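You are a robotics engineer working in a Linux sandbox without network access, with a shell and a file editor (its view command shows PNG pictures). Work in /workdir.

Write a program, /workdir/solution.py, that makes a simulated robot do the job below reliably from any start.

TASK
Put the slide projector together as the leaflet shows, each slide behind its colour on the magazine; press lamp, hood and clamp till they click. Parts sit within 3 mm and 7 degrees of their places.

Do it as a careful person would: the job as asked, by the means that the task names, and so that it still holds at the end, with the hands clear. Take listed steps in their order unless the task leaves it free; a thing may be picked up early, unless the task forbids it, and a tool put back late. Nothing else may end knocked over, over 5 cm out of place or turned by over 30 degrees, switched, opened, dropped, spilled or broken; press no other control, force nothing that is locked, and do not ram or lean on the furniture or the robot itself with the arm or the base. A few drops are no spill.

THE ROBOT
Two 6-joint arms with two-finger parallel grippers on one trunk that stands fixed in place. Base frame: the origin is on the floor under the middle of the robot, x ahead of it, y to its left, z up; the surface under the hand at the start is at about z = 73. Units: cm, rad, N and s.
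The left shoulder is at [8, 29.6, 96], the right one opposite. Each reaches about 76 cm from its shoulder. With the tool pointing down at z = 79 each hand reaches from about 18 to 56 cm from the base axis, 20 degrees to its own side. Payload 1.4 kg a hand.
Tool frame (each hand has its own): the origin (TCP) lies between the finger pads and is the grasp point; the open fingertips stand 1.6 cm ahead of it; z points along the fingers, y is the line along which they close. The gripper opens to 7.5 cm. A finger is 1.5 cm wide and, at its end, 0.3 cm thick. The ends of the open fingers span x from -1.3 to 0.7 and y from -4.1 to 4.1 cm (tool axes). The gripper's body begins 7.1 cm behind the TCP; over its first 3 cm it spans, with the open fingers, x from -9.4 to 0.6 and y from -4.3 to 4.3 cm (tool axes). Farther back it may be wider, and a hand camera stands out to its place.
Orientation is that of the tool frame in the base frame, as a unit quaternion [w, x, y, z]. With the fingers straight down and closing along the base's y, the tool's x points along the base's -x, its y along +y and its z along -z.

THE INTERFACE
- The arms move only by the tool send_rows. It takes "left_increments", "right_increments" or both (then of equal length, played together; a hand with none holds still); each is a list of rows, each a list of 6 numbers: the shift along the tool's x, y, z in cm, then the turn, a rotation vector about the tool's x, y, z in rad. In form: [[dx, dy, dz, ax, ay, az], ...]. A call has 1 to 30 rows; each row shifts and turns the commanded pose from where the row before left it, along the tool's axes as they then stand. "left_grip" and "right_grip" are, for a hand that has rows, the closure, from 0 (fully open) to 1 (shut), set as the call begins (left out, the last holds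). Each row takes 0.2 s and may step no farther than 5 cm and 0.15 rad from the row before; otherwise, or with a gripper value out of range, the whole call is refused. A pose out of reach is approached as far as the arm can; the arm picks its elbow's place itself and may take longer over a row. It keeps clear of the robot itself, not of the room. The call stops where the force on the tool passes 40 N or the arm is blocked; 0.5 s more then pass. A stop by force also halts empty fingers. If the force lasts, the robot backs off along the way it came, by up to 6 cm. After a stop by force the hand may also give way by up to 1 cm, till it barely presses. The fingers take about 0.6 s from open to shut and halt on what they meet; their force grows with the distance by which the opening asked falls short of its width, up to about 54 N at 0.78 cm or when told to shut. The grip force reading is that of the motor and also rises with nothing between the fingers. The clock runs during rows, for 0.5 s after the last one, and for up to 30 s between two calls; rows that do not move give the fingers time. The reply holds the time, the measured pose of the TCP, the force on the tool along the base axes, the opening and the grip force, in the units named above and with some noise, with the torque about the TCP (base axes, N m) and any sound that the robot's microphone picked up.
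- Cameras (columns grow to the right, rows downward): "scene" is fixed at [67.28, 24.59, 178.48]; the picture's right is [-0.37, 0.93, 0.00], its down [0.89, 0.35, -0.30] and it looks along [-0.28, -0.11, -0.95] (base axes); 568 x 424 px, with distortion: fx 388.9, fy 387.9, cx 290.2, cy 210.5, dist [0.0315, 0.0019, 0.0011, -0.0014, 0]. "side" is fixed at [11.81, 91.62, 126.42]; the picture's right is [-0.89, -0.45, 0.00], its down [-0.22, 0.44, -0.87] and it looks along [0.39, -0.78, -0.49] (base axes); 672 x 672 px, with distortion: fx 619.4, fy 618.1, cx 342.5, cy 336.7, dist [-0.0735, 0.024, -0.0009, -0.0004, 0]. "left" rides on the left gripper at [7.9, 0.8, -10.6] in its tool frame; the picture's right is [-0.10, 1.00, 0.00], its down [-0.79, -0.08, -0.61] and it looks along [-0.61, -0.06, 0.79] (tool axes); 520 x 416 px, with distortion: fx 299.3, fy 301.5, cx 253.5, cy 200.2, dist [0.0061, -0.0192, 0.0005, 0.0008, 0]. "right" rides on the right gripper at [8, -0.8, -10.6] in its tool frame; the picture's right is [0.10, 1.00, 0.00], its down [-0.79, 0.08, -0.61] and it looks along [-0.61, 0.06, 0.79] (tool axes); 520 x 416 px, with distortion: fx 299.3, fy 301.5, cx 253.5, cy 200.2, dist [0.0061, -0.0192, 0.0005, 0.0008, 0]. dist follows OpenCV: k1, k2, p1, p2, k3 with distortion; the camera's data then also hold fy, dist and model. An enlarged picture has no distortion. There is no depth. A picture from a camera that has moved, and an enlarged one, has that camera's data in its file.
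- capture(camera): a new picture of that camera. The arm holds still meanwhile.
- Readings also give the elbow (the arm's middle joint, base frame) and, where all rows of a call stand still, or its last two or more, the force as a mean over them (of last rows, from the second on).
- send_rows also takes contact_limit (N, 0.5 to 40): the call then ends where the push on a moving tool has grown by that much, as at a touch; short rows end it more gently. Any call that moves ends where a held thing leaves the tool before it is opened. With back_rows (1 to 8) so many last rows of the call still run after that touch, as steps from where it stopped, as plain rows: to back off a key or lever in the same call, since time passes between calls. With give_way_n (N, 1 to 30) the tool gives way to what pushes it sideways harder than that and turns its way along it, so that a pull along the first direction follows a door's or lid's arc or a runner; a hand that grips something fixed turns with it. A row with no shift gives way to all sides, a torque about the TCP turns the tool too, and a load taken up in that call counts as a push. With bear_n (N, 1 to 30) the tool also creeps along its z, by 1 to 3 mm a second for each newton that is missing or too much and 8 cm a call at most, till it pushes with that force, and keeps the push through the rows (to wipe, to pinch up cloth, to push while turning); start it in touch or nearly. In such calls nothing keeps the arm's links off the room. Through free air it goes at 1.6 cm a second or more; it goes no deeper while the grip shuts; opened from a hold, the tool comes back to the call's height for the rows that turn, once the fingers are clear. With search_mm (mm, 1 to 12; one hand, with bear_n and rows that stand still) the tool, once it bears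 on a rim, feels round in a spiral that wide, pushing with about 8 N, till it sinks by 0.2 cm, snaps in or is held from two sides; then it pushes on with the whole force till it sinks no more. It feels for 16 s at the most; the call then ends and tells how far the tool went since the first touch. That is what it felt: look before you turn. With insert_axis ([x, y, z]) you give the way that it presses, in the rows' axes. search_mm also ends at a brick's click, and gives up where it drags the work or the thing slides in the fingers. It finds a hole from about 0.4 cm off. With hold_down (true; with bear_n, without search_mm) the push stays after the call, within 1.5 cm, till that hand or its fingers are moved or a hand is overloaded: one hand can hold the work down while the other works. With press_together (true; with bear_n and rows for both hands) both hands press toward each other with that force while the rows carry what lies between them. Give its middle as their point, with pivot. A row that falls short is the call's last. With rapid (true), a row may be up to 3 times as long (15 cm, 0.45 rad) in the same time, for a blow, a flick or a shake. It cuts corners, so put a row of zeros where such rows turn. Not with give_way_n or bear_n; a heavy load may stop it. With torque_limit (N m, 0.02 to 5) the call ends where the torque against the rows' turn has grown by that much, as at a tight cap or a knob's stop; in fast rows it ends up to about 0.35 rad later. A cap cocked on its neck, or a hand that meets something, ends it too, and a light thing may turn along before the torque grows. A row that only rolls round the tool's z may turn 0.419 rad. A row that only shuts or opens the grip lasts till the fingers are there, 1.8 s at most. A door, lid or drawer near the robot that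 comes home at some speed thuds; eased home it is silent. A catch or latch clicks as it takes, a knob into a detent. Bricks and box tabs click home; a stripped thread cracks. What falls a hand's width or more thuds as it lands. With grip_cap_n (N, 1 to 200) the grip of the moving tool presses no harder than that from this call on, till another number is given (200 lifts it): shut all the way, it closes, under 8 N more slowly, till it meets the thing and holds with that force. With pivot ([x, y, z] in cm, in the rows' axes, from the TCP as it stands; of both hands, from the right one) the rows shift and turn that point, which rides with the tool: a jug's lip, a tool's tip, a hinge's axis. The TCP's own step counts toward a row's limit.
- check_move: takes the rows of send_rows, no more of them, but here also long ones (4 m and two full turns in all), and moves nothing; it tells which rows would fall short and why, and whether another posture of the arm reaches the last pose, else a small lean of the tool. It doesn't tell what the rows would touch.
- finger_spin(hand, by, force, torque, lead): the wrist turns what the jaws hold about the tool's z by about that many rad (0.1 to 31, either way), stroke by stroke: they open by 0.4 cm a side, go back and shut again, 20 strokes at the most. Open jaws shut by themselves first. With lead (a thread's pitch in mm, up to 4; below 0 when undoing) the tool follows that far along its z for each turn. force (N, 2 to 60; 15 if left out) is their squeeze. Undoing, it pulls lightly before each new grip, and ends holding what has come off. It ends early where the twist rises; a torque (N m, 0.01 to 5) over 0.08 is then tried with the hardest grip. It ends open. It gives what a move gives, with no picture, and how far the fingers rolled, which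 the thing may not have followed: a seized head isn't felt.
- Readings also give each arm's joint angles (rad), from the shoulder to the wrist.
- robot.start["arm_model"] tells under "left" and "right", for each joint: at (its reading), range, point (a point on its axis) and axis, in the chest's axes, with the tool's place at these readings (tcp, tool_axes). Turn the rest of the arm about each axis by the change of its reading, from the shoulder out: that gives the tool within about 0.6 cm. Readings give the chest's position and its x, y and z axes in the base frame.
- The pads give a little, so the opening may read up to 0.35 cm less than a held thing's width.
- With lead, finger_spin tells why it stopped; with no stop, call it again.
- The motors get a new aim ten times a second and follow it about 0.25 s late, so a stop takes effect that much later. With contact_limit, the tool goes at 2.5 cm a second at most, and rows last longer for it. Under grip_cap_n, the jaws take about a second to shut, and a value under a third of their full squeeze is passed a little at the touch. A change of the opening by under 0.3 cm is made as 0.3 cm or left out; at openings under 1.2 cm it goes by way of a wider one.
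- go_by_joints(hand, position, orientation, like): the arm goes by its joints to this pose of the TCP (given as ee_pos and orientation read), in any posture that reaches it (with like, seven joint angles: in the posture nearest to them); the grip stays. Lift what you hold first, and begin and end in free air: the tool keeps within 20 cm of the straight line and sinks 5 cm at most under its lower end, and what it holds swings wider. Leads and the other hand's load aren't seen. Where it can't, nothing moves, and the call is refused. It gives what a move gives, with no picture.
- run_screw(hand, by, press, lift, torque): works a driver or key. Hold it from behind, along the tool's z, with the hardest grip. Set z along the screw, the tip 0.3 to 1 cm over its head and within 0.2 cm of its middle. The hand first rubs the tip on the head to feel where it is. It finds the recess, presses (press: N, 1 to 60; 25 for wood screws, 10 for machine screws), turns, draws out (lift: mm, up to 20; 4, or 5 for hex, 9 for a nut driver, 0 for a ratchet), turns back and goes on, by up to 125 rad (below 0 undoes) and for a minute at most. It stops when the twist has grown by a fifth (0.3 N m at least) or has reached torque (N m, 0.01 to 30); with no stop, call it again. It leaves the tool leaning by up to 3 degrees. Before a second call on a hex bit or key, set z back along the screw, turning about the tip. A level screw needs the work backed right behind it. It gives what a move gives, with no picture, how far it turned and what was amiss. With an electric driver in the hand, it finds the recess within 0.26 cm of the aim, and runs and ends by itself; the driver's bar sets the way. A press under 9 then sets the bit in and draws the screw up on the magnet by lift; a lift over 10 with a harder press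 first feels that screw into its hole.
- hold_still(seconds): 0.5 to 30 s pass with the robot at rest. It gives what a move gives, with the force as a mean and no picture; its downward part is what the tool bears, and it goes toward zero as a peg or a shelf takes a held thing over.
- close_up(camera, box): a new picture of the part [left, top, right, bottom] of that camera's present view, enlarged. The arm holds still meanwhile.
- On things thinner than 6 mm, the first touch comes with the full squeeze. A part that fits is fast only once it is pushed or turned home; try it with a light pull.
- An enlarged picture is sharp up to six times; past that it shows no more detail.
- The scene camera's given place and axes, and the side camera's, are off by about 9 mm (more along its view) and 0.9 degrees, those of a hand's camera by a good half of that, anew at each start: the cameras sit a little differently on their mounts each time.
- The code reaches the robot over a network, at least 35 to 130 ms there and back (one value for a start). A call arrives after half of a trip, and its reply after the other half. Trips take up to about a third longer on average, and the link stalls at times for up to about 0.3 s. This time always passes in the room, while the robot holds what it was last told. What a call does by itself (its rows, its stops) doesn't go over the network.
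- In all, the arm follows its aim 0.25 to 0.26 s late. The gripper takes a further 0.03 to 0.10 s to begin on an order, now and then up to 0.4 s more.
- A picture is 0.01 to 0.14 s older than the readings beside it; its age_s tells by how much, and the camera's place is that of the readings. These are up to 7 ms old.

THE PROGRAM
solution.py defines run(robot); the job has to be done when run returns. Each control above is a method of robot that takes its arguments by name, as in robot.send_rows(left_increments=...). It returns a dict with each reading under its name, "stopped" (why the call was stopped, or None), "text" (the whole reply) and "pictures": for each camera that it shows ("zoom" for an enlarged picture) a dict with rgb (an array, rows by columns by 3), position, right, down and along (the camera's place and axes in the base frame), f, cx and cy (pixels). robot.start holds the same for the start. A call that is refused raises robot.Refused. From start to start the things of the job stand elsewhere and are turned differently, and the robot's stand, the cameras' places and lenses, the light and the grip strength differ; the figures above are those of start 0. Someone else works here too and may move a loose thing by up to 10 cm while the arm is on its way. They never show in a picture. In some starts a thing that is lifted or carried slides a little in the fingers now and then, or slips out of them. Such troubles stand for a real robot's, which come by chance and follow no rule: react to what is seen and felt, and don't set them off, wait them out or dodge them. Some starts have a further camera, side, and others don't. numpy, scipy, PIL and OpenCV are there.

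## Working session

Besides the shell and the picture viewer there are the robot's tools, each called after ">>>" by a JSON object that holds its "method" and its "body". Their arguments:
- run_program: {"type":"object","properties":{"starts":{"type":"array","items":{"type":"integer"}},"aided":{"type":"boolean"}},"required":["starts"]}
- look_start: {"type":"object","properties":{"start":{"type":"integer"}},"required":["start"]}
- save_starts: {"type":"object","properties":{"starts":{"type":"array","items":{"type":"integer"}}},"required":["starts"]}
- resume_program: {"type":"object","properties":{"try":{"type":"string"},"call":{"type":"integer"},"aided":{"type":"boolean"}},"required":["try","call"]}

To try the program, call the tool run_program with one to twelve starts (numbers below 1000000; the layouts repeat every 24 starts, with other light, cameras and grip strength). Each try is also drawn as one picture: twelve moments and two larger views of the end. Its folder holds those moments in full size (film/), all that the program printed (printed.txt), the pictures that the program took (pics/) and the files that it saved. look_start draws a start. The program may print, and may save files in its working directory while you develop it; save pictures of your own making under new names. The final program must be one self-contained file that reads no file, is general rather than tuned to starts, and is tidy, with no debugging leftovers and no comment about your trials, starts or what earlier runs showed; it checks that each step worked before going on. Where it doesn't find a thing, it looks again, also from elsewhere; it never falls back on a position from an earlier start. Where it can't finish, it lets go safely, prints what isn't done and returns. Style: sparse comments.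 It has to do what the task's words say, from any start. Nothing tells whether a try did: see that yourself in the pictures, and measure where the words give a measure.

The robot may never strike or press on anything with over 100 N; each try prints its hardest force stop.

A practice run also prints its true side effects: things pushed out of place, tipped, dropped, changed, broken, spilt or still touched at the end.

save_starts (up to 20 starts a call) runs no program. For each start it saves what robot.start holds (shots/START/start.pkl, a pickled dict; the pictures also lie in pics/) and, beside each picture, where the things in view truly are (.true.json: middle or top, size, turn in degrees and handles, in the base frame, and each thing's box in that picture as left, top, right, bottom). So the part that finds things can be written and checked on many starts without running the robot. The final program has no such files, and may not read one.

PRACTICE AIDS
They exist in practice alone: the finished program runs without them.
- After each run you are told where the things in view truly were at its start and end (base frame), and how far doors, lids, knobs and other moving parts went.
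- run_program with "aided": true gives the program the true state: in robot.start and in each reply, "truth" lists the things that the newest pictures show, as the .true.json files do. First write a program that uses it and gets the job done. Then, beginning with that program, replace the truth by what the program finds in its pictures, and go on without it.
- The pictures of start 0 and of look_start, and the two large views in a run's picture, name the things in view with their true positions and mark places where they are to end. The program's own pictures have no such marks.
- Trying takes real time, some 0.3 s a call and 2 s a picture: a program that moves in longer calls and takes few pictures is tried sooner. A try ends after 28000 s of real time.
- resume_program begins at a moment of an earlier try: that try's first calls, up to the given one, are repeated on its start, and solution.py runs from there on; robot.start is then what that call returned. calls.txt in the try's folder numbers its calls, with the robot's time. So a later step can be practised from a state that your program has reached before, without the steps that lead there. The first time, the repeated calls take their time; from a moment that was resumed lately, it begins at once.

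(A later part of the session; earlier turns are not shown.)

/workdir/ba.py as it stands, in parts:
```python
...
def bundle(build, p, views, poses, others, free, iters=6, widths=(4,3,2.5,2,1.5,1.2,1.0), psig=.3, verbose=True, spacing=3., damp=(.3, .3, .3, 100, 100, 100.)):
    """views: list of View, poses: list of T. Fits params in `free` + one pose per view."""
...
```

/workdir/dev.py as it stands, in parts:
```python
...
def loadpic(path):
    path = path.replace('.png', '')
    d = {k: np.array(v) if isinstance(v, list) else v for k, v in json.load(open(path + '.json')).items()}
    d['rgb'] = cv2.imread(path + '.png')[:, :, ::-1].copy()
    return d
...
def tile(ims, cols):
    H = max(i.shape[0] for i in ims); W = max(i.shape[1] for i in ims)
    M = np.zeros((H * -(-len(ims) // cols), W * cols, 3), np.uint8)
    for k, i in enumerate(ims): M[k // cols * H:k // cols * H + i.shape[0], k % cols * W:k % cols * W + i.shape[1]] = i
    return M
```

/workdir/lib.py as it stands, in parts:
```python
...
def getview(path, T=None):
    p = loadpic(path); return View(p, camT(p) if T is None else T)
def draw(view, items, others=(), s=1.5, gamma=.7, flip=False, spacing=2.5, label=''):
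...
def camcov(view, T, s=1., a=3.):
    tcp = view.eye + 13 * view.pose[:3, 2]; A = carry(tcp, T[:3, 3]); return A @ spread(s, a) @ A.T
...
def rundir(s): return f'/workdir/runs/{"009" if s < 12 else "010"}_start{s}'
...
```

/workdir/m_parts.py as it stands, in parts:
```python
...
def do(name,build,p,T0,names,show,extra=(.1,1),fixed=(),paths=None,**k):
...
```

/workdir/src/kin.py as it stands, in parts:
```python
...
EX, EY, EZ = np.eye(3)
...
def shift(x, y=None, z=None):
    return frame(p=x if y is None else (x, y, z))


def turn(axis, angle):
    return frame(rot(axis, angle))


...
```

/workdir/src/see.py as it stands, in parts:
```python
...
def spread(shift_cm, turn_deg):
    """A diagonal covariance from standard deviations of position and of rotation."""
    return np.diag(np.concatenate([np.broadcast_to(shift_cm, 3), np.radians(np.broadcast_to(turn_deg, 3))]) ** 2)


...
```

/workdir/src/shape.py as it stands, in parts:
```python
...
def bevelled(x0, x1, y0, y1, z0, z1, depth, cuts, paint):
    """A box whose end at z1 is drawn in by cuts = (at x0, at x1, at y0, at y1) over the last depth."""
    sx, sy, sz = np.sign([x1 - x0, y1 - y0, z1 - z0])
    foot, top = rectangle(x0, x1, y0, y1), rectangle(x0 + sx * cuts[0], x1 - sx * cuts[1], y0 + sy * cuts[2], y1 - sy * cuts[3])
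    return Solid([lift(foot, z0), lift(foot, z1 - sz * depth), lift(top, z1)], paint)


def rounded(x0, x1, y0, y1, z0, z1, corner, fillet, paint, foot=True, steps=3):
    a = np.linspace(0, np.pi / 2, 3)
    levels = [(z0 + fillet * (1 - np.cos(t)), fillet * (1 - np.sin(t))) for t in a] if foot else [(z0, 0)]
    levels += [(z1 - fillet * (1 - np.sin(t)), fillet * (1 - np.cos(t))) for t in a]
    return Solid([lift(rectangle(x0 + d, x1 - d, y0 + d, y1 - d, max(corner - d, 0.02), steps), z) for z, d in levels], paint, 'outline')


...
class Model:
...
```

```bash
cd /workdir && cat dev.py m_tray.py m_parts.py ba.py fk2.py e4.py src/exp_base.py; ls runs/009_start0/pics | head -60; ls v | head -100
```

```text
import sys, json, pickle, glob, os
sys.path.insert(0, '/workdir/src')
import numpy as np, cv2
np.set_printoptions(precision=3, suppress=True, linewidth=170)
from kin import *
def loadpic(path):
    path = path.replace('.png', '')
    d = {k: np.array(v) if isinstance(v, list) else v for k, v in json.load(open(path + '.json')).items()}
    d['rgb'] = cv2.imread(path + '.png')[:, :, ::-1].copy()
    return d
def loadlog(run):
    out = []
    with open(run + '/log.pkl', 'rb') as f:
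        while True:
            try: out.append(pickle.load(f))
            except EOFError: return out
def camT(p): return frame(Rot.from_matrix(np.stack([p['right'], p['down'], p['along']], 1)).as_matrix(), p['position'])
def pproj(p, P, T=None):
    Q = apply(inv(camT(p) if T is None else T), P)
    return Q[..., :2] / Q[..., 2:] * p['f'] + [p['cx'], p['cy']]
def rect(p, F, u0, u1, v0, v1, s=50, T=None, gamma=.7, grid=1):
    U, V = np.meshgrid(np.arange(u0, u1, 1 / s), np.arange(v1, v0, -1 / s))
    px = pproj(p, apply(F, np.stack([U, V, 0 * U], -1)), T).astype(np.float32)
    im = cv2.remap(p['rgb'], px[..., 0], px[..., 1], cv2.INTER_CUBIC)[:, :, ::-1]
    im = (255 * (im / 255.) ** gamma).astype(np.uint8).copy()
    for u in np.arange(np.ceil(u0), u1, grid):
        for v in np.arange(np.ceil(v0), v1, grid):
            cv2.drawMarker(im, (int(round((u - u0) * s)), int(round((v1 - v) * s))), (0, 255, 255) if u and v else (0, 0, 255), cv2.MARKER_CROSS, 5)
        cv2.putText(im, '%d' % u, (int((u - u0) * s) - 5, 12), 0, .4, (255, 0, 255))
    for v in np.arange(np.ceil(v0), v1, grid): cv2.putText(im, '%d' % v, (2, int((v1 - v) * s) + 4), 0, .4, (255, 0, 255))
    return im
def tile(ims, cols):
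    H = max(i.shape[0] for i in ims); W = max(i.shape[1] for i in ims)
    M = np.zeros((H * -(-len(ims) // cols), W * cols, 3), np.uint8)
    for k, i in enumerate(ims): M[k // cols * H:k // cols * H + i.shape[0], k % cols * W:k % cols * W + i.shape[1]] = i
    return M
from ba import *
import copy
def plate(t,paint): return Model([box(-t,t,-2.5,2.5,-2.5,2.5,paint)])
def Ttr(t): return shift(t['centre'])@Y(t['yaw'])
def placed(m,T):
    out=[]
    for s in m.solids:
        s=copy.copy(s); R=T[:3,:3]
        s.points,s.a,s.b=apply(T,s.points),apply(T,s.a),apply(T,s.b); s.normals,s.n1,s.n2=s.normals@R.T,s.n1@R.T,s.n2@R.T; s.offsets=s.offsets+s.normals@T[:3,3]; out.append(s)
    return out
PM,MM=projector_model(P_PROJ),magazine_model(P_MAG)
def known(s):
    o=[]
    for t in truth(s):
        n=t['name']
        if n=='slide projector': o.append((PM,Ttr(t)@shift(0,0,-4.8)))
        if n=='slide magazine': o.append((MM,Ttr(t)@shift(-.76,0,-1.3)))
        if n.endswith(' slide'): o.append((plate(.15,n.split()[0]),Ttr(t)))
        if n=='heat filter': o.append((plate(.2,'filter'),Ttr(t)))
        if n=='lamp mirror': o.append((plate(.3,'steel'),Ttr(t)))
        if n=='condenser' and t['tilt']<2: o.append((plate_model(dict(t=.4,a=2.5,r=1.9)),Ttr(t)))
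    return o
if __name__=='__main__':
  D={'left':[],'right':[]}; cams={}
  for s in range(24):
    v=mosaic(s); tr={t['name']:t for t in truth(s)}
    O=shift(50,0,73); M=Model(sum((placed(m,inv(O)@T) for m,T in known(s)),[]))
    A=carry(v.eye,O[:3,3]); r=fit(v,M,O,A@spread(1,.9)@A.T,[(Model([box(-100,100,-100,100,-1,0,'table','none')]),O)],spacing=3)
    new=O@inv(r.pose)@v.pose; print(s,round(r.support,2),(inv(v.pose)@new)[:3,3],np.degrees(rotvec(inv(v.pose)@new)))
    v.pose=cams[s]=new
    a,b=np.array(tr['lamp mirror']['centre']),np.array(tr['heat filter']['centre'])
    TL=shift(*((a+b)/2)[:2],73)@Y(np.degrees(np.arctan2(*(b-a)[1::-1])))@shift(0,10.5,0)
    a,b=np.array(tr['red slide']['centre']),np.array(tr['white slide']['centre'])
    TR=shift(*((a+b)/2)[:2],73)@Y(np.degrees(np.arctan2(*(b-a)[1::-1])))@shift(0,10.5,0)
    for side,T in (('left',TL),('right',TR)): D[side].append((v,T))
  pickle.dump((cams,{k:[T for v,T in D[k]] for k in D}),open('cams.pkl','wb'))
  for side in D:
    p=dict(P_TRAY,a=10.75,b=15,y=-10.5,post=2.1,ring_y=-.5,cx=-4.5,cy=9.5); build=lambda p:tray_model(p,side); M=build(p)
    def oth(T):
        o=[(TABLE,T)]
        if side=='right': o+=[(plate(.15,c),T@shift(3*k-9,p['y'],3.3)) for k,c in enumerate('red orange yellow green blue purple white'.split())]
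        else: o+=[(plate(.3,'steel'),T@shift(-7.5,p['y'],3.3)),(plate(.2,'filter'),T@shift(7.5,p['y'],3.3))]
        return o
    views=[v for v,T in D[side]]; poses=[T for v,T in D[side]]
    free=['a','b','r','y','post']+(['ring','ring_h','ring_x','ring_y','dx'] if side=='left' else ['cx','cy','xi','xo','yi','yo','bed','top'])
    for rep in range(2):
        p,poses=bundle(build,p,views,poses,[oth]*len(views),free,iters=5,widths=(3,2.5,2,1.5),verbose=False,spacing=2,damp=(100,100,1e8,1e10,1e10,1e4))
    print(np.mean([(inv(T)@P)[:3,3] for (v,T),P in zip(D[side],poses)],0))
from ba import *
R='runs/008_start2/pics/'
tab=[(TABLE,shift(50,0,73))]
TR=shift(33.6,-32,73)@Y(-94)@shift(0,10.7,0); TL=shift(33.2,24.4,73)@Y(-89)@shift(0,10.7,0)
trays=[(tray_model(P_TRAY,'right'),TR),(tray_model(P_TRAY,'left'),TL)]
out={}
def do(name,build,p,T0,names,show,extra=(.1,1),fixed=(),paths=None,**k):
    views=[getview(R+f'{n}_zoom') for n in names]
    M=build(p); oth=lambda T:[(m,T@inv(T0)@t) for m,t in tab+(trays if 'tray' not in name else [])]
    rs=[fit(v,M,T0,(camcov(v,T0) if v.eye[2]<130 else spread([1.5,1.5,.5],1))+spread(*extra),oth(T0)) for v in views]; poses=[r.pose for r in rs]
    print(name,[round(r.support,2) for r in rs])
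    for rep in range(2):
        p,poses=bundle(build,p,views,poses,[oth]*len(views),[k for k in p if k not in fixed],iters=6,widths=(6,4,3,2.5,2,1.5) if rep==0 else (3,2,1.5),verbose=False)
        M=build(p); rs=[fit(v,M,T,spread(.3,1.),oth(T)) for v,T in zip(views,poses)]; poses=[r.pose for r in rs]
    print([round(r.support,2) for r in rs])
    out[name]=(p,dict(zip(names,poses)))
    return [draw(views[i],[(M,poses[i])],oth(poses[i]),s=.9,flip=True,spacing=3,gamma=.85) for i in show]
if __name__=='__main__':
  ims=[]
  ims+=do('hood',hood_model,P_HOOD,shift(57.6,25.6,73.8),['097','101','107','008'],[0,1,2],fixed=('b',))
  ims+=do('lamp',lamp_model,P_LAMP,shift(30,4.7,74.1)@Y(180)@turn(EY,np.pi/2)@shift(0,0,-3),['136','141','009'],[0,1],extra=(.5,10),fixed=('r',))
  ims+=do('cond',plate_model,dict(t=.4,a=2.5,r=2.0),shift(39.4,22.8,76.3)@Y(-172),['111','116','121'],[0,2])
  ims+=[draw(getview(R+n+'_zoom'),trays,tab,s=.9,flip=True) for n in ('012','077','081','086','141')]
  cv2.imwrite('v/a.png',tile(ims,4))
from lib import *
def bundle(build, p, views, poses, others, free, iters=6, widths=(4,3,2.5,2,1.5,1.2,1.0), psig=.3, verbose=True, spacing=3., damp=(.3, .3, .3, 100, 100, 100.)):
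    """views: list of View, poses: list of T. Fits params in `free` + one pose per view."""
    p = dict(p); p0 = dict(p); n = len(free)
    for it in range(iters):
        M = build(p); Ms = [build({**p, k: p[k] + .01}) for k in free]
        width = widths[min(it, len(widths) - 1)]
        data = []
        for v, T, o in zip(views, poses, others):
            e = Edges(v, M, T, o(T) if callable(o) else o, spacing, 2500)
            P, uv, nm = e.place(v, T); c = T[:3, 3]
            J = jacobian(v, P, nm, c)
            Jp = np.stack([((e.place(v, T, m)[1] - uv) * nm).sum(1) / .01 for m in Ms], 1)
            pl, h = peaks(e.profiles(v, uv, nm, int(3 * width + 2)), 4)
            data.append((np.hstack([Jp, J]), pl, h, e.weight, c))
        x = np.zeros(n + 6 * len(views))
        for sub in range(5):
            H = np.diag(np.concatenate([np.full(n, 1 / psig ** 2), np.tile(damp, len(views))])); g = np.zeros(len(x))
            g[:n] = [(p0[k] - p[k]) / psig ** 2 for k in free]
            sup = []
            for i, (J, pl, h, w, c) in enumerate(data):
                ix = np.r_[0:n, n + 6 * i:n + 6 * i + 6]
                f, t = nearest(pl, h, J @ x[ix], width)
                ww = w * t / width ** 2 * .3
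                H[np.ix_(ix, ix)] += (J.T * ww) @ J; g[ix] += (J.T * ww) @ f
                sup.append(w @ nearest(pl, h, J @ x[ix], 1.3)[1] / w.sum())
            x = np.linalg.solve(H, g)
        for k, d in zip(free, x): p[k] += d
        for i in range(len(views)): poses[i] = moved(poses[i], x[n + 6 * i:n + 6 * i + 6])
        if verbose: print(it, width, 'support', np.round(np.mean(sup), 3), np.round(np.min(sup), 2))
    sd = np.sqrt(np.diag(np.linalg.inv(H)))[:n]
    print(', '.join(f'{k}={p[k]:.3f}' + ('?' if s > .02 else '') for k, s in zip(free, sd)))
    return p, poses
exec(open('fk1.py').read().split("for h in D:")[0].replace("    print(h,n","    if 0: print(h,n"))
def adj(T):
    R,p=T[:3,:3],T[:3,3]; A=np.zeros((6,6)); A[:3,:3]=R; A[3:,3:]=R; A[:3,3:]=np.array([[0,-p[2],p[1]],[p[2],0,-p[0]],[-p[1],p[0],0]])@R; return A
def feats(K,q,W):
    ch=[np.eye(4)]+K.chain(q); F={}
    def tw(a,p): return np.r_[np.cross(a,W[:3,3]-p),a]
    for j in range(6):
        T=ch[j]; a=T[:3,:3]@K.axis[j]; p=apply(T,K.point[j]) if j else K.base
        F[f'q{j}']=tw(a,p)[:,None]
        F[f'rot{j}']=np.stack([tw(T[:3,i],p) for i in range(3)],1)
        F[f'pos{j}']=np.stack([np.r_[T[:3,i],0,0,0] for i in range(3)],1)
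        m=[(apply(ch[k+1],K.point[min(k+1,5)]),w) for k,w in zip(range(6),(0,.7,.7,.4,.4,.7)) if k>=j]
        tau=sum(np.cross(c-p,[0,0,-w*.098]) for c,w in m)
        F[f'sag{j}']=(tw(a,p)*(tau@a))[:,None]
        F[f'gain{j}']=(tw(a,p)*(q[j]-[0,.6,1.3,.9,1.57,0][j]))[:,None]
    c=apply(W,[7.9,0,-10.6])
    F['eyerot']=np.stack([tw(W[:3,i],c) for i in range(3)],1); F['eyepos']=np.stack([np.r_[W[:3,i],0,0,0] for i in range(3)],1)
    F['obj']=np.stack([np.r_[EX,0,0,0],np.r_[EY,0,0,0],tw(EZ,np.array([44.5,6,73]))],1)
    return F
def test(pri):
    for h in D:
        Fs=[feats(K[h],q,W) for q,W,Wt in D[h]]
        y=np.array([np.r_[Wt[:3,3]-W[:3,3],rotvec(Wt@inv(W))] for q,W,Wt in D[h]])
        ks=[k for k in Fs[0] if pri.get(k,pri.get(k.rstrip('012345'),0))]
        A=np.array([np.hstack([F[k]*(pri.get(k,pri.get(k.rstrip('012345'))) if k!='obj' else np.array([.03,.03,.005])) for k in ks]) for F in Fs])
        sg=np.array([.08]*3+[np.radians(.2)]*3)
        A=A/sg[:,None]; yy=y/sg; loo=[]
        for i in range(len(y)):
            a=np.delete(A,i,0).reshape(-1,A.shape[2]); x=np.linalg.solve(a.T@a+np.eye(a.shape[1]),a.T@np.delete(yy,i,0).ravel()); loo.append((yy[i]-A[i]@x)*sg)
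        loo=np.array(loo); a=A.reshape(-1,A.shape[2]); C=a@a.T+np.eye(len(a)); ll=-.5*yy.ravel()@np.linalg.solve(C,yy.ravel())-.5*np.linalg.slogdet(C)[1]
        x=np.linalg.solve(a.T@a+np.eye(a.shape[1]),a.T@yy.ravel())
        print('  ',h,'loo',np.sqrt((loo[:,:3]**2).mean(0)),np.degrees(np.sqrt((loo[:,3:]**2).mean(0))),'ll %.1f'%ll)
        if pri.get('show'):
            i=0
            for k in ks:
                n=Fs[0][k].shape[1]; print('     ',k,x[i:i+n]*pri.get(k,pri.get(k.rstrip('012345')))*(1 if 'pos' in k else 57.3)); i+=n
b=dict(eyerot=.008,eyepos=.3,obj=1)
for e in [dict(q=.04),dict(q=.04,rot0=.04,pos0=.5),dict(q=.04,rot0=.04,pos0=.5,sag=.005,show=1),dict(q=.04,rot=.02,pos=.2),dict(q=.04,rot=.02,pos=.2,sag=.005),dict(q=.04,rot=.02,pos=.2,gain=.01),dict(q=.03,rot0=.04,pos0=.5,rot=.004,pos=.1,sag=.004,gain=.005)]:
    print(e); test({**b,**e})
def run(robot):
    x = X(robot)
    tr = {t['name']: t for t in robot.start['truth']}
    park = {'left': tool([13, 56, 102], 75), 'right': tool([13, -56, 102], -75)}
    for h in park: goj(x, h, park[h])
    pic = x.cap('scene')
    H, W = pic['rgb'].shape[:2]
    g = np.array([[a, b, 74] for a in np.arange(26, 84, 2.) for b in np.arange(-54, 68, 2.)])
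    d = g - pic['position']; z = d @ pic['along']
    uv = np.stack([pic['cx'] + pic['f'] * (d @ pic['right']) / z, pic['cy'] + pic['f'] * (d @ pic['down']) / z], 1)
    uv = uv[(uv >= 0).all(1) & (uv < [W, H]).all(1)]
    k = 9.5 / (pic['f'] / np.median(z))
    w, hh = int(W / k), int(H / k)
    lo, hi = uv.min(0), uv.max(0)
    for y0 in np.linspace(lo[1], hi[1] - hh, int(np.ceil((hi[1] - lo[1]) / (hh - 3)))):
        band = uv[(uv[:, 1] >= y0) & (uv[:, 1] <= y0 + hh), 0]
        for x0 in np.linspace(band.min(), band.max() - w, int(np.ceil((band.max() - band.min()) / (w - 3)))):
            a, b = int(np.clip(x0, 0, W - w)), int(np.clip(y0, 0, H - hh))
            x.robot.close_up(camera='scene', box=[a, b, a + w, b + hh])
    for h in park:
        x.robot.close_up(camera=h, box=[130, 130, 380, 330])
    c = np.array(tr['slide projector']['centre']) if 'slide projector' in tr else np.array([52, 6, 77.])
    for h, s in (('left', 1), ('right', -1)):
        for P, yaw, tilt, a, dist in [(c, -20 * s, 15, -20 * s, 27), (c, -90 * s, 20, -60 * s, 25), (c + [0, 30 * s, 0], 50 * s, 15, 0, 25), (c + [-6, 32 * s, 0], -40 * s, 0, 0, 25)]:
            T = view(h, P, dist, yaw, tilt, a)
            if not ok(x, h, T): continue
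            goj(x, h, T); x.rows(h, [[0] * 6])
            x.robot.close_up(camera=h, box=[110, 10, 410, 250])
        goj(x, h, park[h])

import pickle, time

class Logged:
    def __init__(self, robot):
        self.robot, self.start, self.Refused, self.log = robot, robot.start, robot.Refused, []
        self.add('start', {}, robot.start)
    def add(self, name, args, r):
        d = {k: v for k, v in r.items() if k != 'pictures'}
        d['pictures'] = {c: {k: v for k, v in p.items() if k != 'rgb'} for c, p in r.get('pictures', {}).items()}
        self.log.append((name, args, d))
        with open('log.pkl', 'ab') as f:
            pickle.dump(self.log[-1], f)
    def __getattr__(self, name):
        def call(**k):
            r = getattr(self.robot, name)(**k)
            self.add(name, k, r)
            return r
        return call

DOWN = np.diag([-1., 1, -1])
def pose(r, h):
    q = r[h + '_orientation']
    return frame(Rot.from_quat([q[1], q[2], q[3], q[0]]).as_matrix(), r[h + '_ee_pos'])

def rows_to(A, B, step=4.0, ang=0.14):
    rv = rotvec(A[:3, :3].T @ B[:3, :3]); d = B[:3, 3] - A[:3, 3]
    n = int(max(1, np.ceil(np.linalg.norm(d) / step), np.ceil(np.linalg.norm(rv) / ang)))
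    return [list((A[:3, :3] @ rot(rv, i / n)).T @ d / n) + list(rv / n) for i in range(n)]

class X:
    def __init__(s, robot):
        s.robot = Logged(robot); s.r = robot.start
        s.K = {h: Kinematics(s.r['arm_model'][h], np.array(s.r['chest position'])) for h in ('left', 'right')}
    def pose(s, h): return pose(s.r, h)
    def rows(s, h, rows, grip=None, **k):
        if grip is not None: k[h + '_grip'] = grip
        s.r = s.robot.send_rows(**{h + '_increments': rows}, **k)
        return s.r
    def go(s, h, T, step=4.0, ang=.14, **k):
        rows = rows_to(s.pose(h), T, step, ang)
        for i in range(0, len(rows), 30): s.rows(h, rows[i:i + 30], **k)
        return s.r
    def show(s, h, tag=''):
        r = s.r
        print(tag, r['clock'], r[h + '_ee_pos'], np.round(np.degrees(rotvec(s.pose(h)[:3, :3] @ DOWN.T)), 1), 'F', r[h + '_wrist_force'], 'op', r[h + '_opening'], r[h + '_grasp_force'], r['stopped'])
    def cap(s, c):
        return s.robot.capture(camera=c)['pictures'][c]
    def zoom(s, cam, pic, P, w):
        d = np.array(P) - pic['position']; z = d @ pic['along']
        u = np.array([pic['cx'] + pic['f'] * (d @ pic['right']) / z, pic['cy'] + pic['f'] * (d @ pic['down']) / z])
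        H, W = pic['rgb'].shape[:2]; h = w * H / W
        x0 = int(np.clip(u[0] - w / 2, 0, W - w)); y0 = int(np.clip(u[1] - h / 2, 0, H - h))
        return s.robot.close_up(camera=cam, box=[x0, y0, int(x0 + w), int(y0 + h)])
def tool(p, yaw=0, tilt=0, az=0):
    R = rot(EZ, np.radians(az)) @ rot(EY, -np.radians(tilt)) @ rot(EZ, np.radians(yaw - az)) @ DOWN
    return frame(R, p)
CAM = {'left': np.array([7.9, .8, -10.6]), 'right': np.array([8, -.8, -10.6])}
def view(h, P, dist, yaw=0, tilt=0, az=0):
    T = tool([0, 0, 0], yaw, tilt, az)
    T[:3, 3] = np.array(P) - T[:3, :3] @ (CAM[h] + dist * np.array([-.33, 0, .944]))
    return T
def ok(x, h, T):
    q, spare, free = x.K[h].solve(T)
    return spare > .4 and free > .05
def goj(x, h, T, zmin=90):
    K = x.K[h]; A = x.pose(h)
    q0, q1 = K.solve(A)[0], K.solve(T)[0]
    n = int(max(np.abs(q1 - q0).max() / .1, np.linalg.norm(T[:3, 3] - A[:3, 3]) / 3, 1)) + 1
    rows = []
    for i in range(1, n + 1):
        B = K.forward(q0 + (q1 - q0) * i / n) if i < n else T
        rows += rows_to(A, B); A = B
    for i in range(0, len(rows), 30): x.rows(h, rows[i:i + 30])
000_left.json
000_left.png
000_right.json
000_right.png
000_scene.json
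000_scene.png
000_side.json
000_side.png
004_scene.json
004_scene.png
005_zoom.json
005_zoom.png
006_zoom.json
006_zoom.png
007_zoom.json
007_zoom.png
008_zoom.json
008_zoom.png
009_zoom.json
009_zoom.png
010_zoom.json
010_zoom.png
011_zoom.json
011_zoom.png
012_zoom.json
012_zoom.png
016_zoom.json
016_zoom.png
019_zoom.json
019_zoom.png
023_zoom.json
023_zoom.png
027_zoom.json
027_zoom.png
033_zoom.json
033_zoom.png
036_zoom.json
036_zoom.png
a.png
b.png
c.png
det0.pkl
det0.png
det1.pkl
det1.png
det10.pkl
det10.png
det11.pkl
det11.png
det12.pkl
det12.png
det13.pkl
det13.png
det14.pkl
det14.png
det15.pkl
det15.png
det16.pkl
det16.png
det17.pkl
det17.png
det18.pkl
det18.png
det19.pkl
det19.png
det2.pkl
det2.png
det20.pkl
det20.png
det21.pkl
det21.png
det22.pkl
det22.png
det23.pkl
det23.png
det3.pkl
det3.png
det4.pkl
det4.png
det5.pkl
det5.png
det6.pkl
det6.png
det7.pkl
det7.png
det8.pkl
det8.png
det9.pkl
det9.png
m0.png
m1.png
o1.txt
o2.txt
```

View /workdir/v/det0.png

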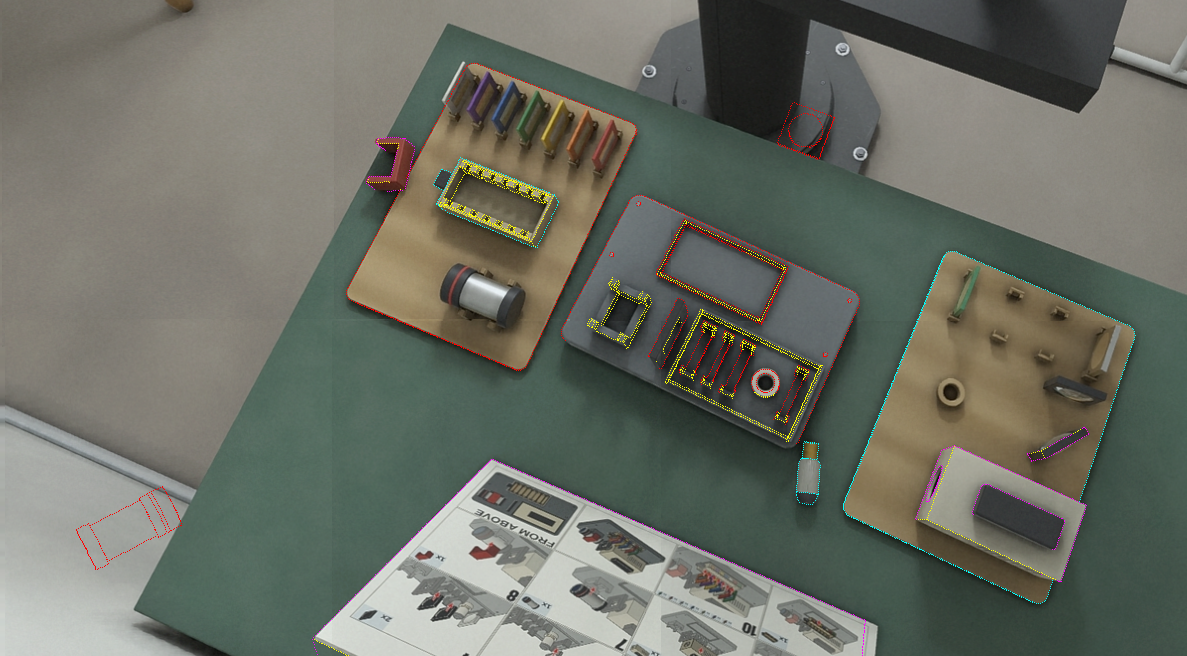

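```bash
cd /workdir && cat mont.py && ls runs/008_start2/pics/*zoom.png | xargs -n1 basename | tr '\n' ' ' && python mont.py v/a.png 4 -f -s0.8 runs/008_start2/pics/{077,081,086,111,116,121}_zoom.png $(ls runs/008_start2/pics/*zoom.png | sed -n '14,19p')
```

```text
import sys,cv2,numpy as np
# usage: mont.py out cols [flip] files...
out=sys.argv[1]; cols=int(sys.argv[2]); fs=sys.argv[3:]
flip=False; scale=1.0
while fs[0].startswith('-'):
    if fs[0]=='-f': flip=True
    else: scale=float(fs[0][2:])
    fs=fs[1:]
ims=[cv2.imread(f) for f in fs]
if flip: ims=[i[::-1,::-1].copy() for i in ims]
if scale!=1: ims=[cv2.resize(i,None,fx=scale,fy=scale,interpolation=cv2.INTER_AREA if scale<1 else cv2.INTER_CUBIC) for i in ims]
for i,f in zip(ims,fs): cv2.putText(i,f.split('/')[-1][:-4],(3,12),0,.4,(0,255,255),1)
H=max(i.shape[0] for i in ims);W=max(i.shape[1] for i in ims)
rows=-(-len(ims)//cols)
M=np.zeros((H*rows,W*cols,3),np.uint8)
for k,i in enumerate(ims): M[k//cols*H:k//cols*H+i.shape[0],k%cols*W:k%cols*W+i.shape[1]]=i
cv2.imwrite(out,M)
005_zoom.png 006_zoom.png 007_zoom.png 008_zoom.png 009_zoom.png 010_zoom.png 011_zoom.png 012_zoom.png 017_zoom.png 021_zoom.png 026_zoom.png 032_zoom.png 039_zoom.png 044_zoom.png 049_zoom.png 053_zoom.png 058_zoom.png 063_zoom.png 067_zoom.png 072_zoom.png 077_zoom.png 081_zoom.png 086_zoom.png 091_zoom.png 097_zoom.png 101_zoom.png 107_zoom.png 111_zoom.png 116_zoom.png 121_zoom.png 127_zoom.png 132_zoom.png 136_zoom.png 141_zoom.png 
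```

View /workdir/v/a.png

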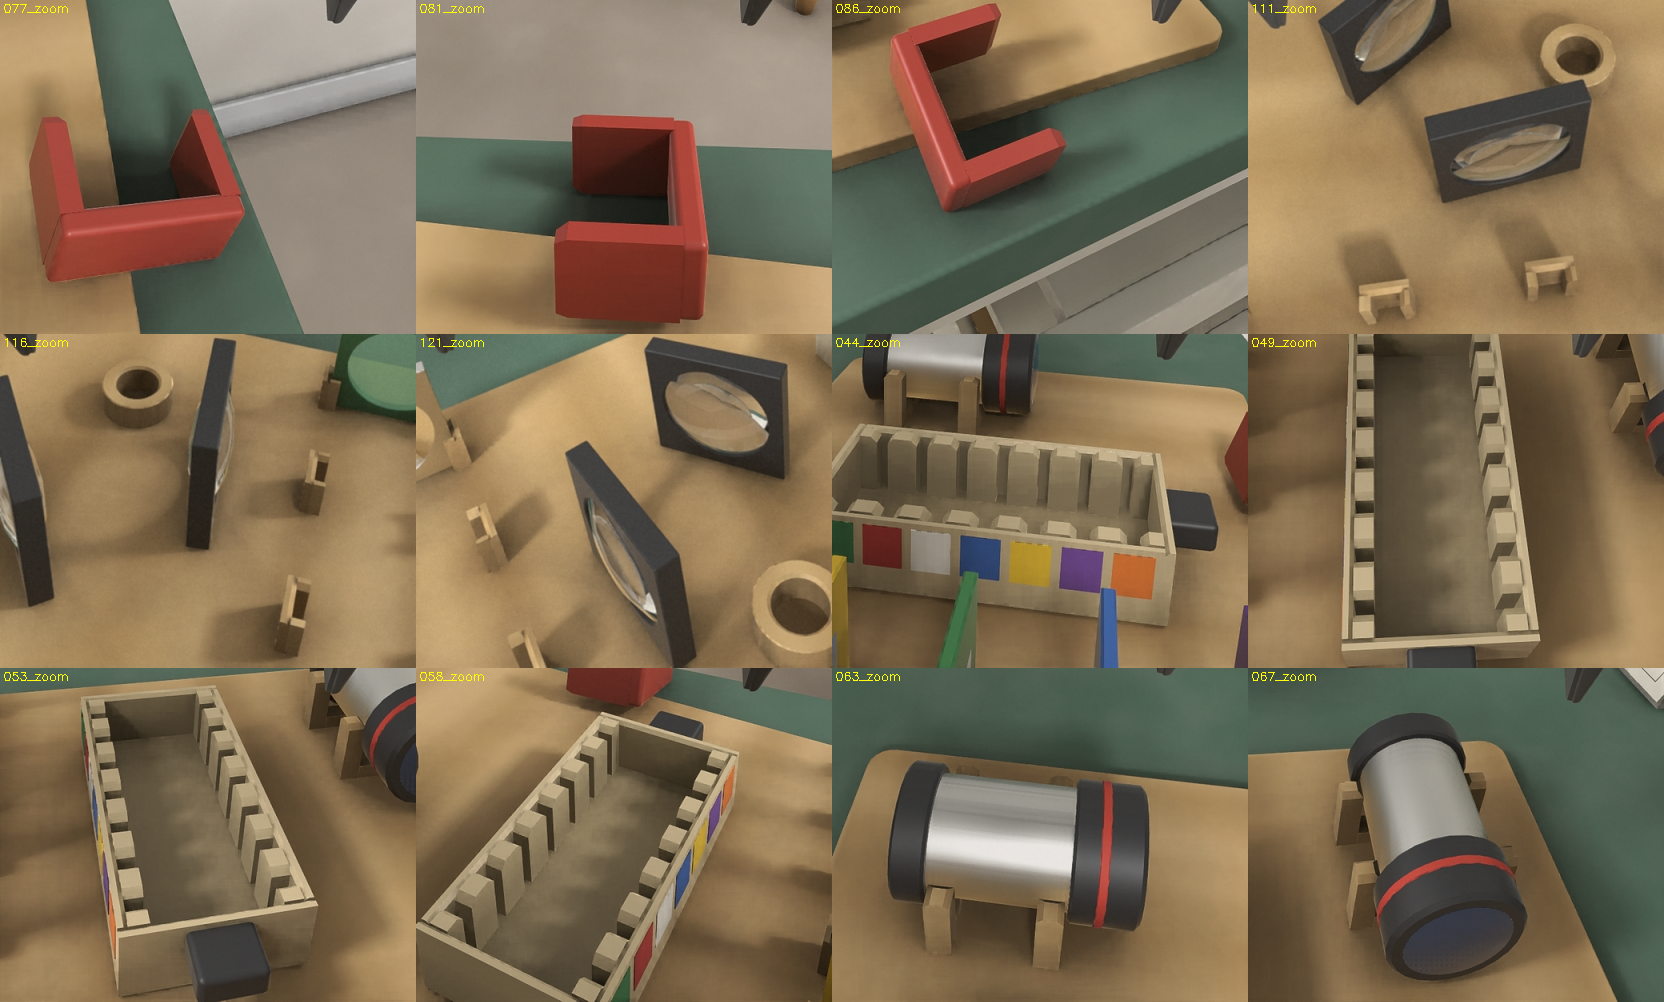

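```bash
cd /workdir && python mont.py v/a.png 3 -f -s1.0 runs/008_start2/pics/{039,072,091,127,132,141}_zoom.png
```

```text
(no output)
```

View /workdir/v/a.png

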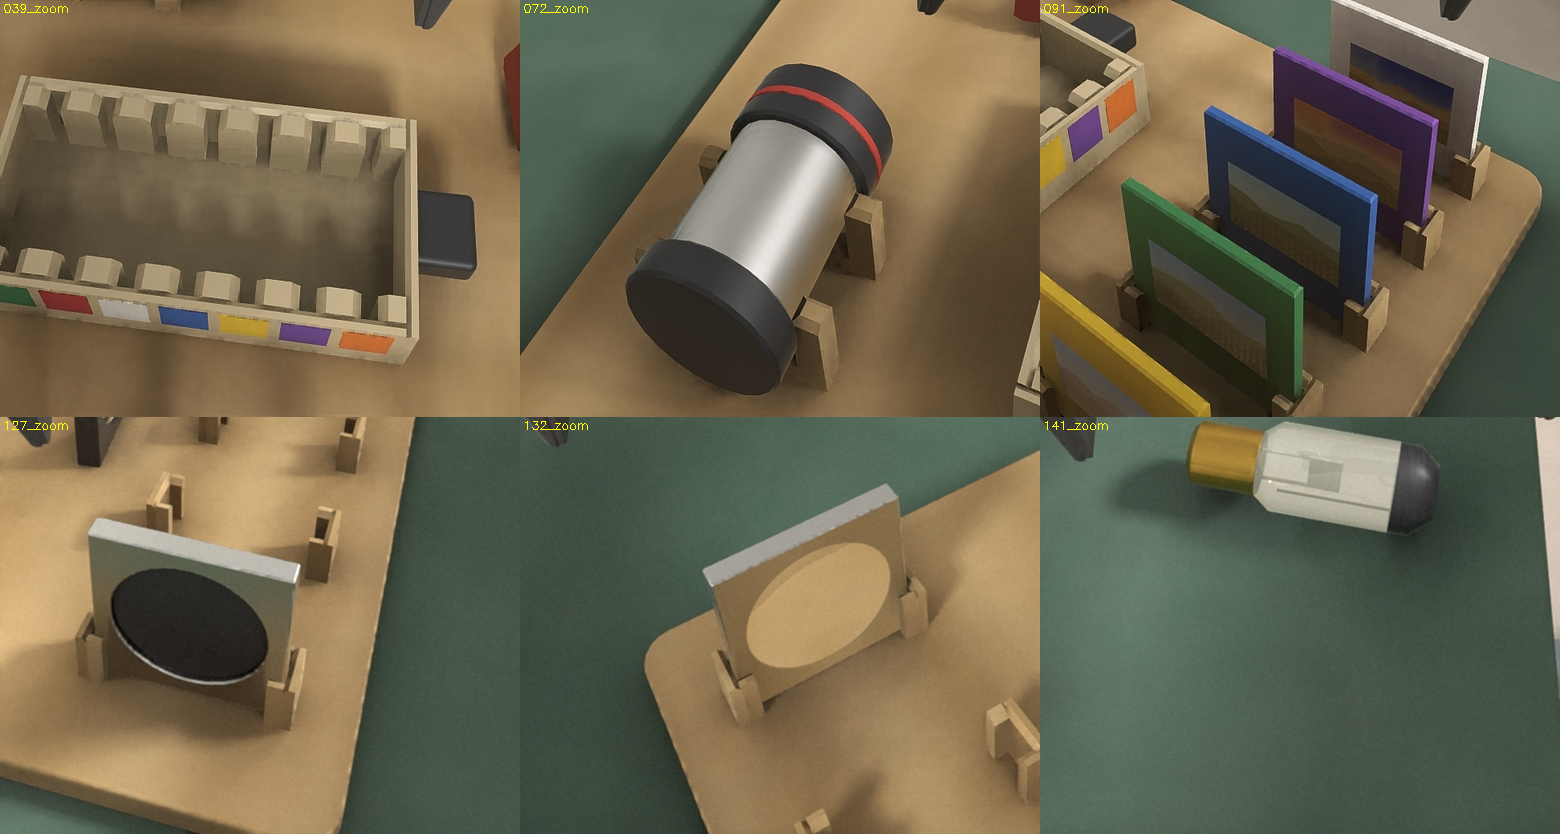

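```bash
cd /workdir && export OMP_NUM_THREADS=1 OPENBLAS_NUM_THREADS=1 && cat > m_clamp.py <<'E'
from m_parts import *
def clamp_model(p):
    out = [rounded(-p['a'], p['a'], -p['b'], p['b'], p['z'], p['top'], 0.12, 0.12, 'scarlet')]
    for s in (-1, 1):
        out.append(bevelled(-p['a2'], p['a2'], s * p['i'], s * p['o'], p['z'], 0, p['cz'], (p['cx'], p['cx'], p['ci'], p['co']), 'scarlet'))
    return Model(out)
det=dict(pickle.load(open('v/det2.pkl','rb'))); T0=det['clamp']; print(T0)
P=dict(P_CLAMP,a2=1.2,co=.01)
ims=do('clamp',clamp_model,P,T0,['077','081','086'],[0,1,2],extra=(.7,8),fixed=('o',))
cv2.imwrite('v/a.png',tile(ims,3))
E
python m_clamp.py
```

```text
[[  0.015   0.019  -1.     48.607]
 [  0.015  -1.     -0.019 -44.306]
 [ -1.     -0.015  -0.015  73.913]
 [  0.      0.      0.      1.   ]]
clamp [np.float64(0.44), np.float64(0.3), np.float64(0.48)]
a=1.286?, b=2.528?, z=3.077?, top=3.805?, i=2.041, cz=0.243?, cx=-0.000?, ci=0.128?, a2=1.098?, co=-0.015?
a=1.314?, b=2.519?, z=3.084?, top=3.808?, i=2.041, cz=0.251?, cx=-0.017?, ci=0.147?, a2=1.105?, co=-0.027?
[np.float64(0.61), np.float64(0.47), np.float64(0.6)]
```

View /workdir/v/a.png

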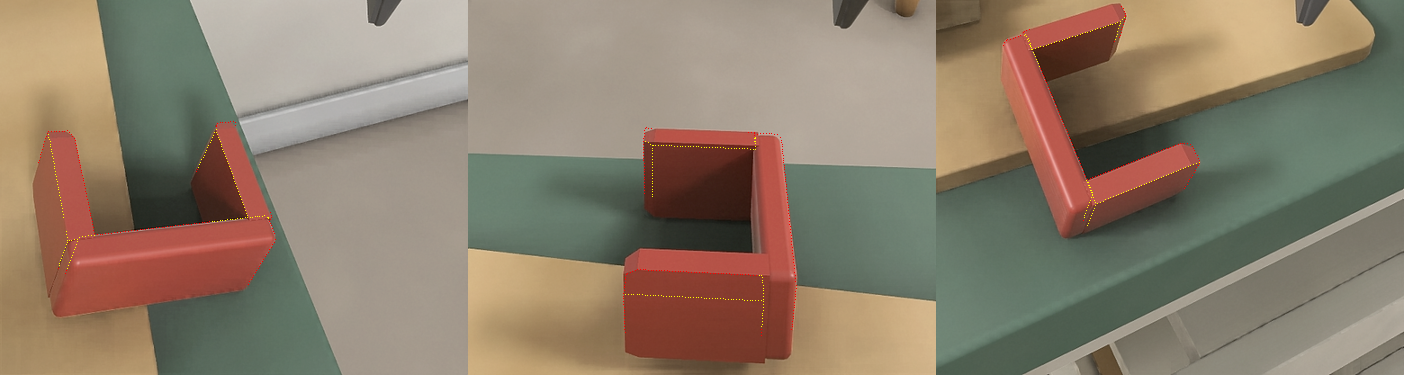

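```bash
cd /workdir && export OMP_NUM_THREADS=1 OPENBLAS_NUM_THREADS=1 && cat > m_clamp.py <<'E'
from m_parts import *
def clamp_model(p):
    out = [rounded(-p['a'], p['a'], -p['b'], p['b'], p['z'], p['top'], 0.14, 0.14, 'scarlet')]
    for s in (-1, 1):
        out.append(bevelled(-p['a2'], p['a2'], s * p['i'], s * p['o'], p['z'], 0, p['cz'], (p['cx'], p['cx'], p['ci'], p['co']), 'scarlet'))
    return Model(out)
det=dict(pickle.load(open('v/det2.pkl','rb'))); T0=det['clamp']
p=dict(P_CLAMP,a2=1.2,co=.01,z=3.05,top=3.7,b=2.65); M=clamp_model(p)
views=[getview(R+f'{n}_zoom') for n in ('077','081','086')]; poses=[]
for v in views:
    rs=[fit(v,M,T,camcov(v,T)+spread(.3,4),[]) for a in (-16,-8,0,8,16) for T in [shift(0,0,.5)@T0@turn(EZ,np.radians(a))]]
    print([round(r.support,2) for r in rs]); poses.append(max(rs,key=lambda r:r.support).pose)
for rep in range(3):
    p,poses=bundle(clamp_model,p,views,poses,[()]*3,[k for k in p if k!='o'],iters=6,widths=(6,4,3,2.5,2,1.5) if rep==0 else (3,2,1.5),verbose=False)
M=clamp_model(p)
cv2.imwrite('v/a.png',tile([draw(v,[(M,T)],[],s=1.3,flip=True,spacing=3,gamma=.85)[100:,:520] if i<2 else draw(v,[(M,T)],[],s=1.3,flip=True,spacing=3,gamma=.85)[:440,:520] for i,(v,T) in enumerate(zip(views,poses))],3))
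for T in poses: print(T[:3].ravel())
E
python m_clamp.py
```

```text
[np.float64(0.54), np.float64(0.54), np.float64(0.36), np.float64(0.33), np.float64(0.29)]
[np.float64(0.64), np.float64(0.44), np.float64(0.35), np.float64(0.38), np.float64(0.32)]
[np.float64(0.58), np.float64(0.58), np.float64(0.57), np.float64(0.32), np.float64(0.3)]
a=1.255?, b=2.653, z=3.079?, top=3.774?, i=2.045, cz=0.036?, cx=0.149?, ci=0.212?, a2=1.243, co=-0.011?
a=1.245?, b=2.650, z=3.027?, top=3.774?, i=2.045, cz=0.020?, cx=0.141?, ci=0.212?, a2=1.245, co=-0.018?
a=1.245?, b=2.650, z=3.026?, top=3.772?, i=2.045, cz=0.019?, cx=0.139?, ci=0.212?, a2=1.244, co=-0.019?
[ -0.056   0.021  -0.998  49.851   0.295  -0.955  -0.037 -43.676  -0.954  -0.297   0.048  73.561]
[ -0.049   0.024  -0.998  49.506   0.316  -0.948  -0.038 -44.652  -0.948  -0.317   0.039  73.837]
[ -0.039   0.031  -0.999  48.967   0.283  -0.958  -0.041 -42.762  -0.958  -0.284   0.028  73.631]
```

View /workdir/v/a.png

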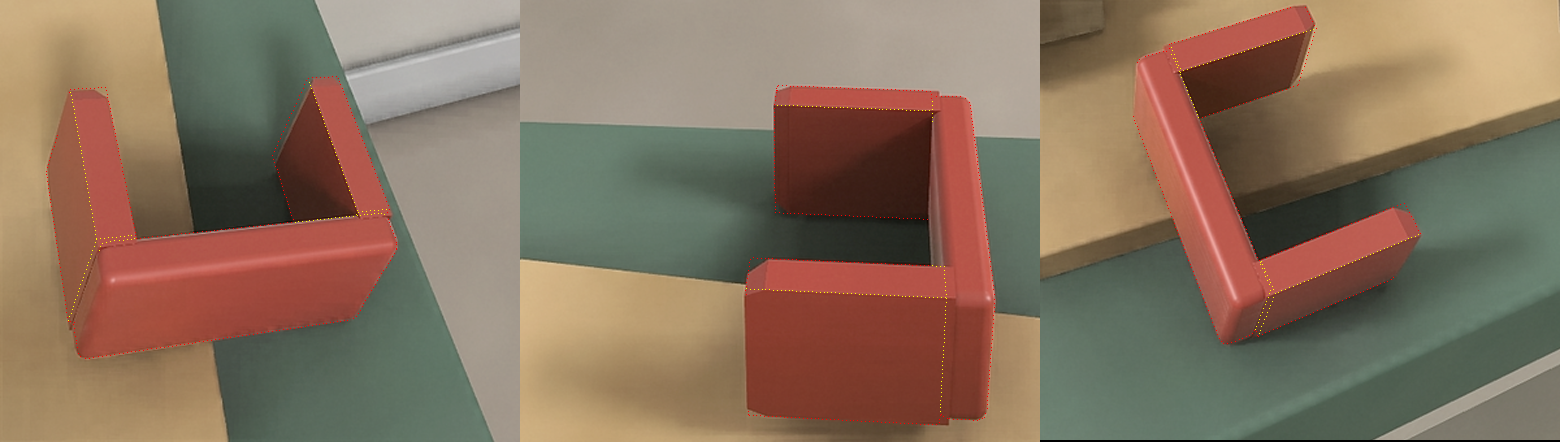

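```bash
cd /workdir && ls runs/006_start0/pics | tail -30 | tr '\n' ' '; python - <<'E'
from lib import *
fs=[]
for s in (0,1,2):
    z=[p for p in sorted(glob.glob(rundir(s)+'/pics/*_zoom.png')) if loadpic(p)['position'][2]<130][:2]; fs+=z
print(fs)
ims=[cv2.imread(f) for f in fs[:4]]+[cv2.imread(f) for f in sorted(glob.glob('runs/006_start0/pics/06[1-9]*.png')+glob.glob('runs/006_start0/pics/07[0-3]*.png'))[:5]]
cv2.imwrite('v/a.png',tile(ims,3))
E
python mont.py v/b.png 2 runs/008_start2/pics/{017,021,026,032}_zoom.png
```

```text
000_left.json 000_left.png 000_right.json 000_right.png 000_scene.json 000_scene.png 000_side.json 000_side.png 061_left.json 061_left.png 062_zoom.json 062_zoom.png 066_left.json 066_left.png 067_zoom.json 067_zoom.png 072_left.json 072_left.png 073_zoom.json 073_zoom.png ['/workdir/runs/009_start0/pics/011_zoom.png', '/workdir/runs/009_start0/pics/012_zoom.png', '/workdir/runs/009_start1/pics/011_zoom.png', '/workdir/runs/009_start1/pics/012_zoom.png', '/workdir/runs/009_start2/pics/009_zoom.png', '/workdir/runs/009_start2/pics/010_zoom.png']
```

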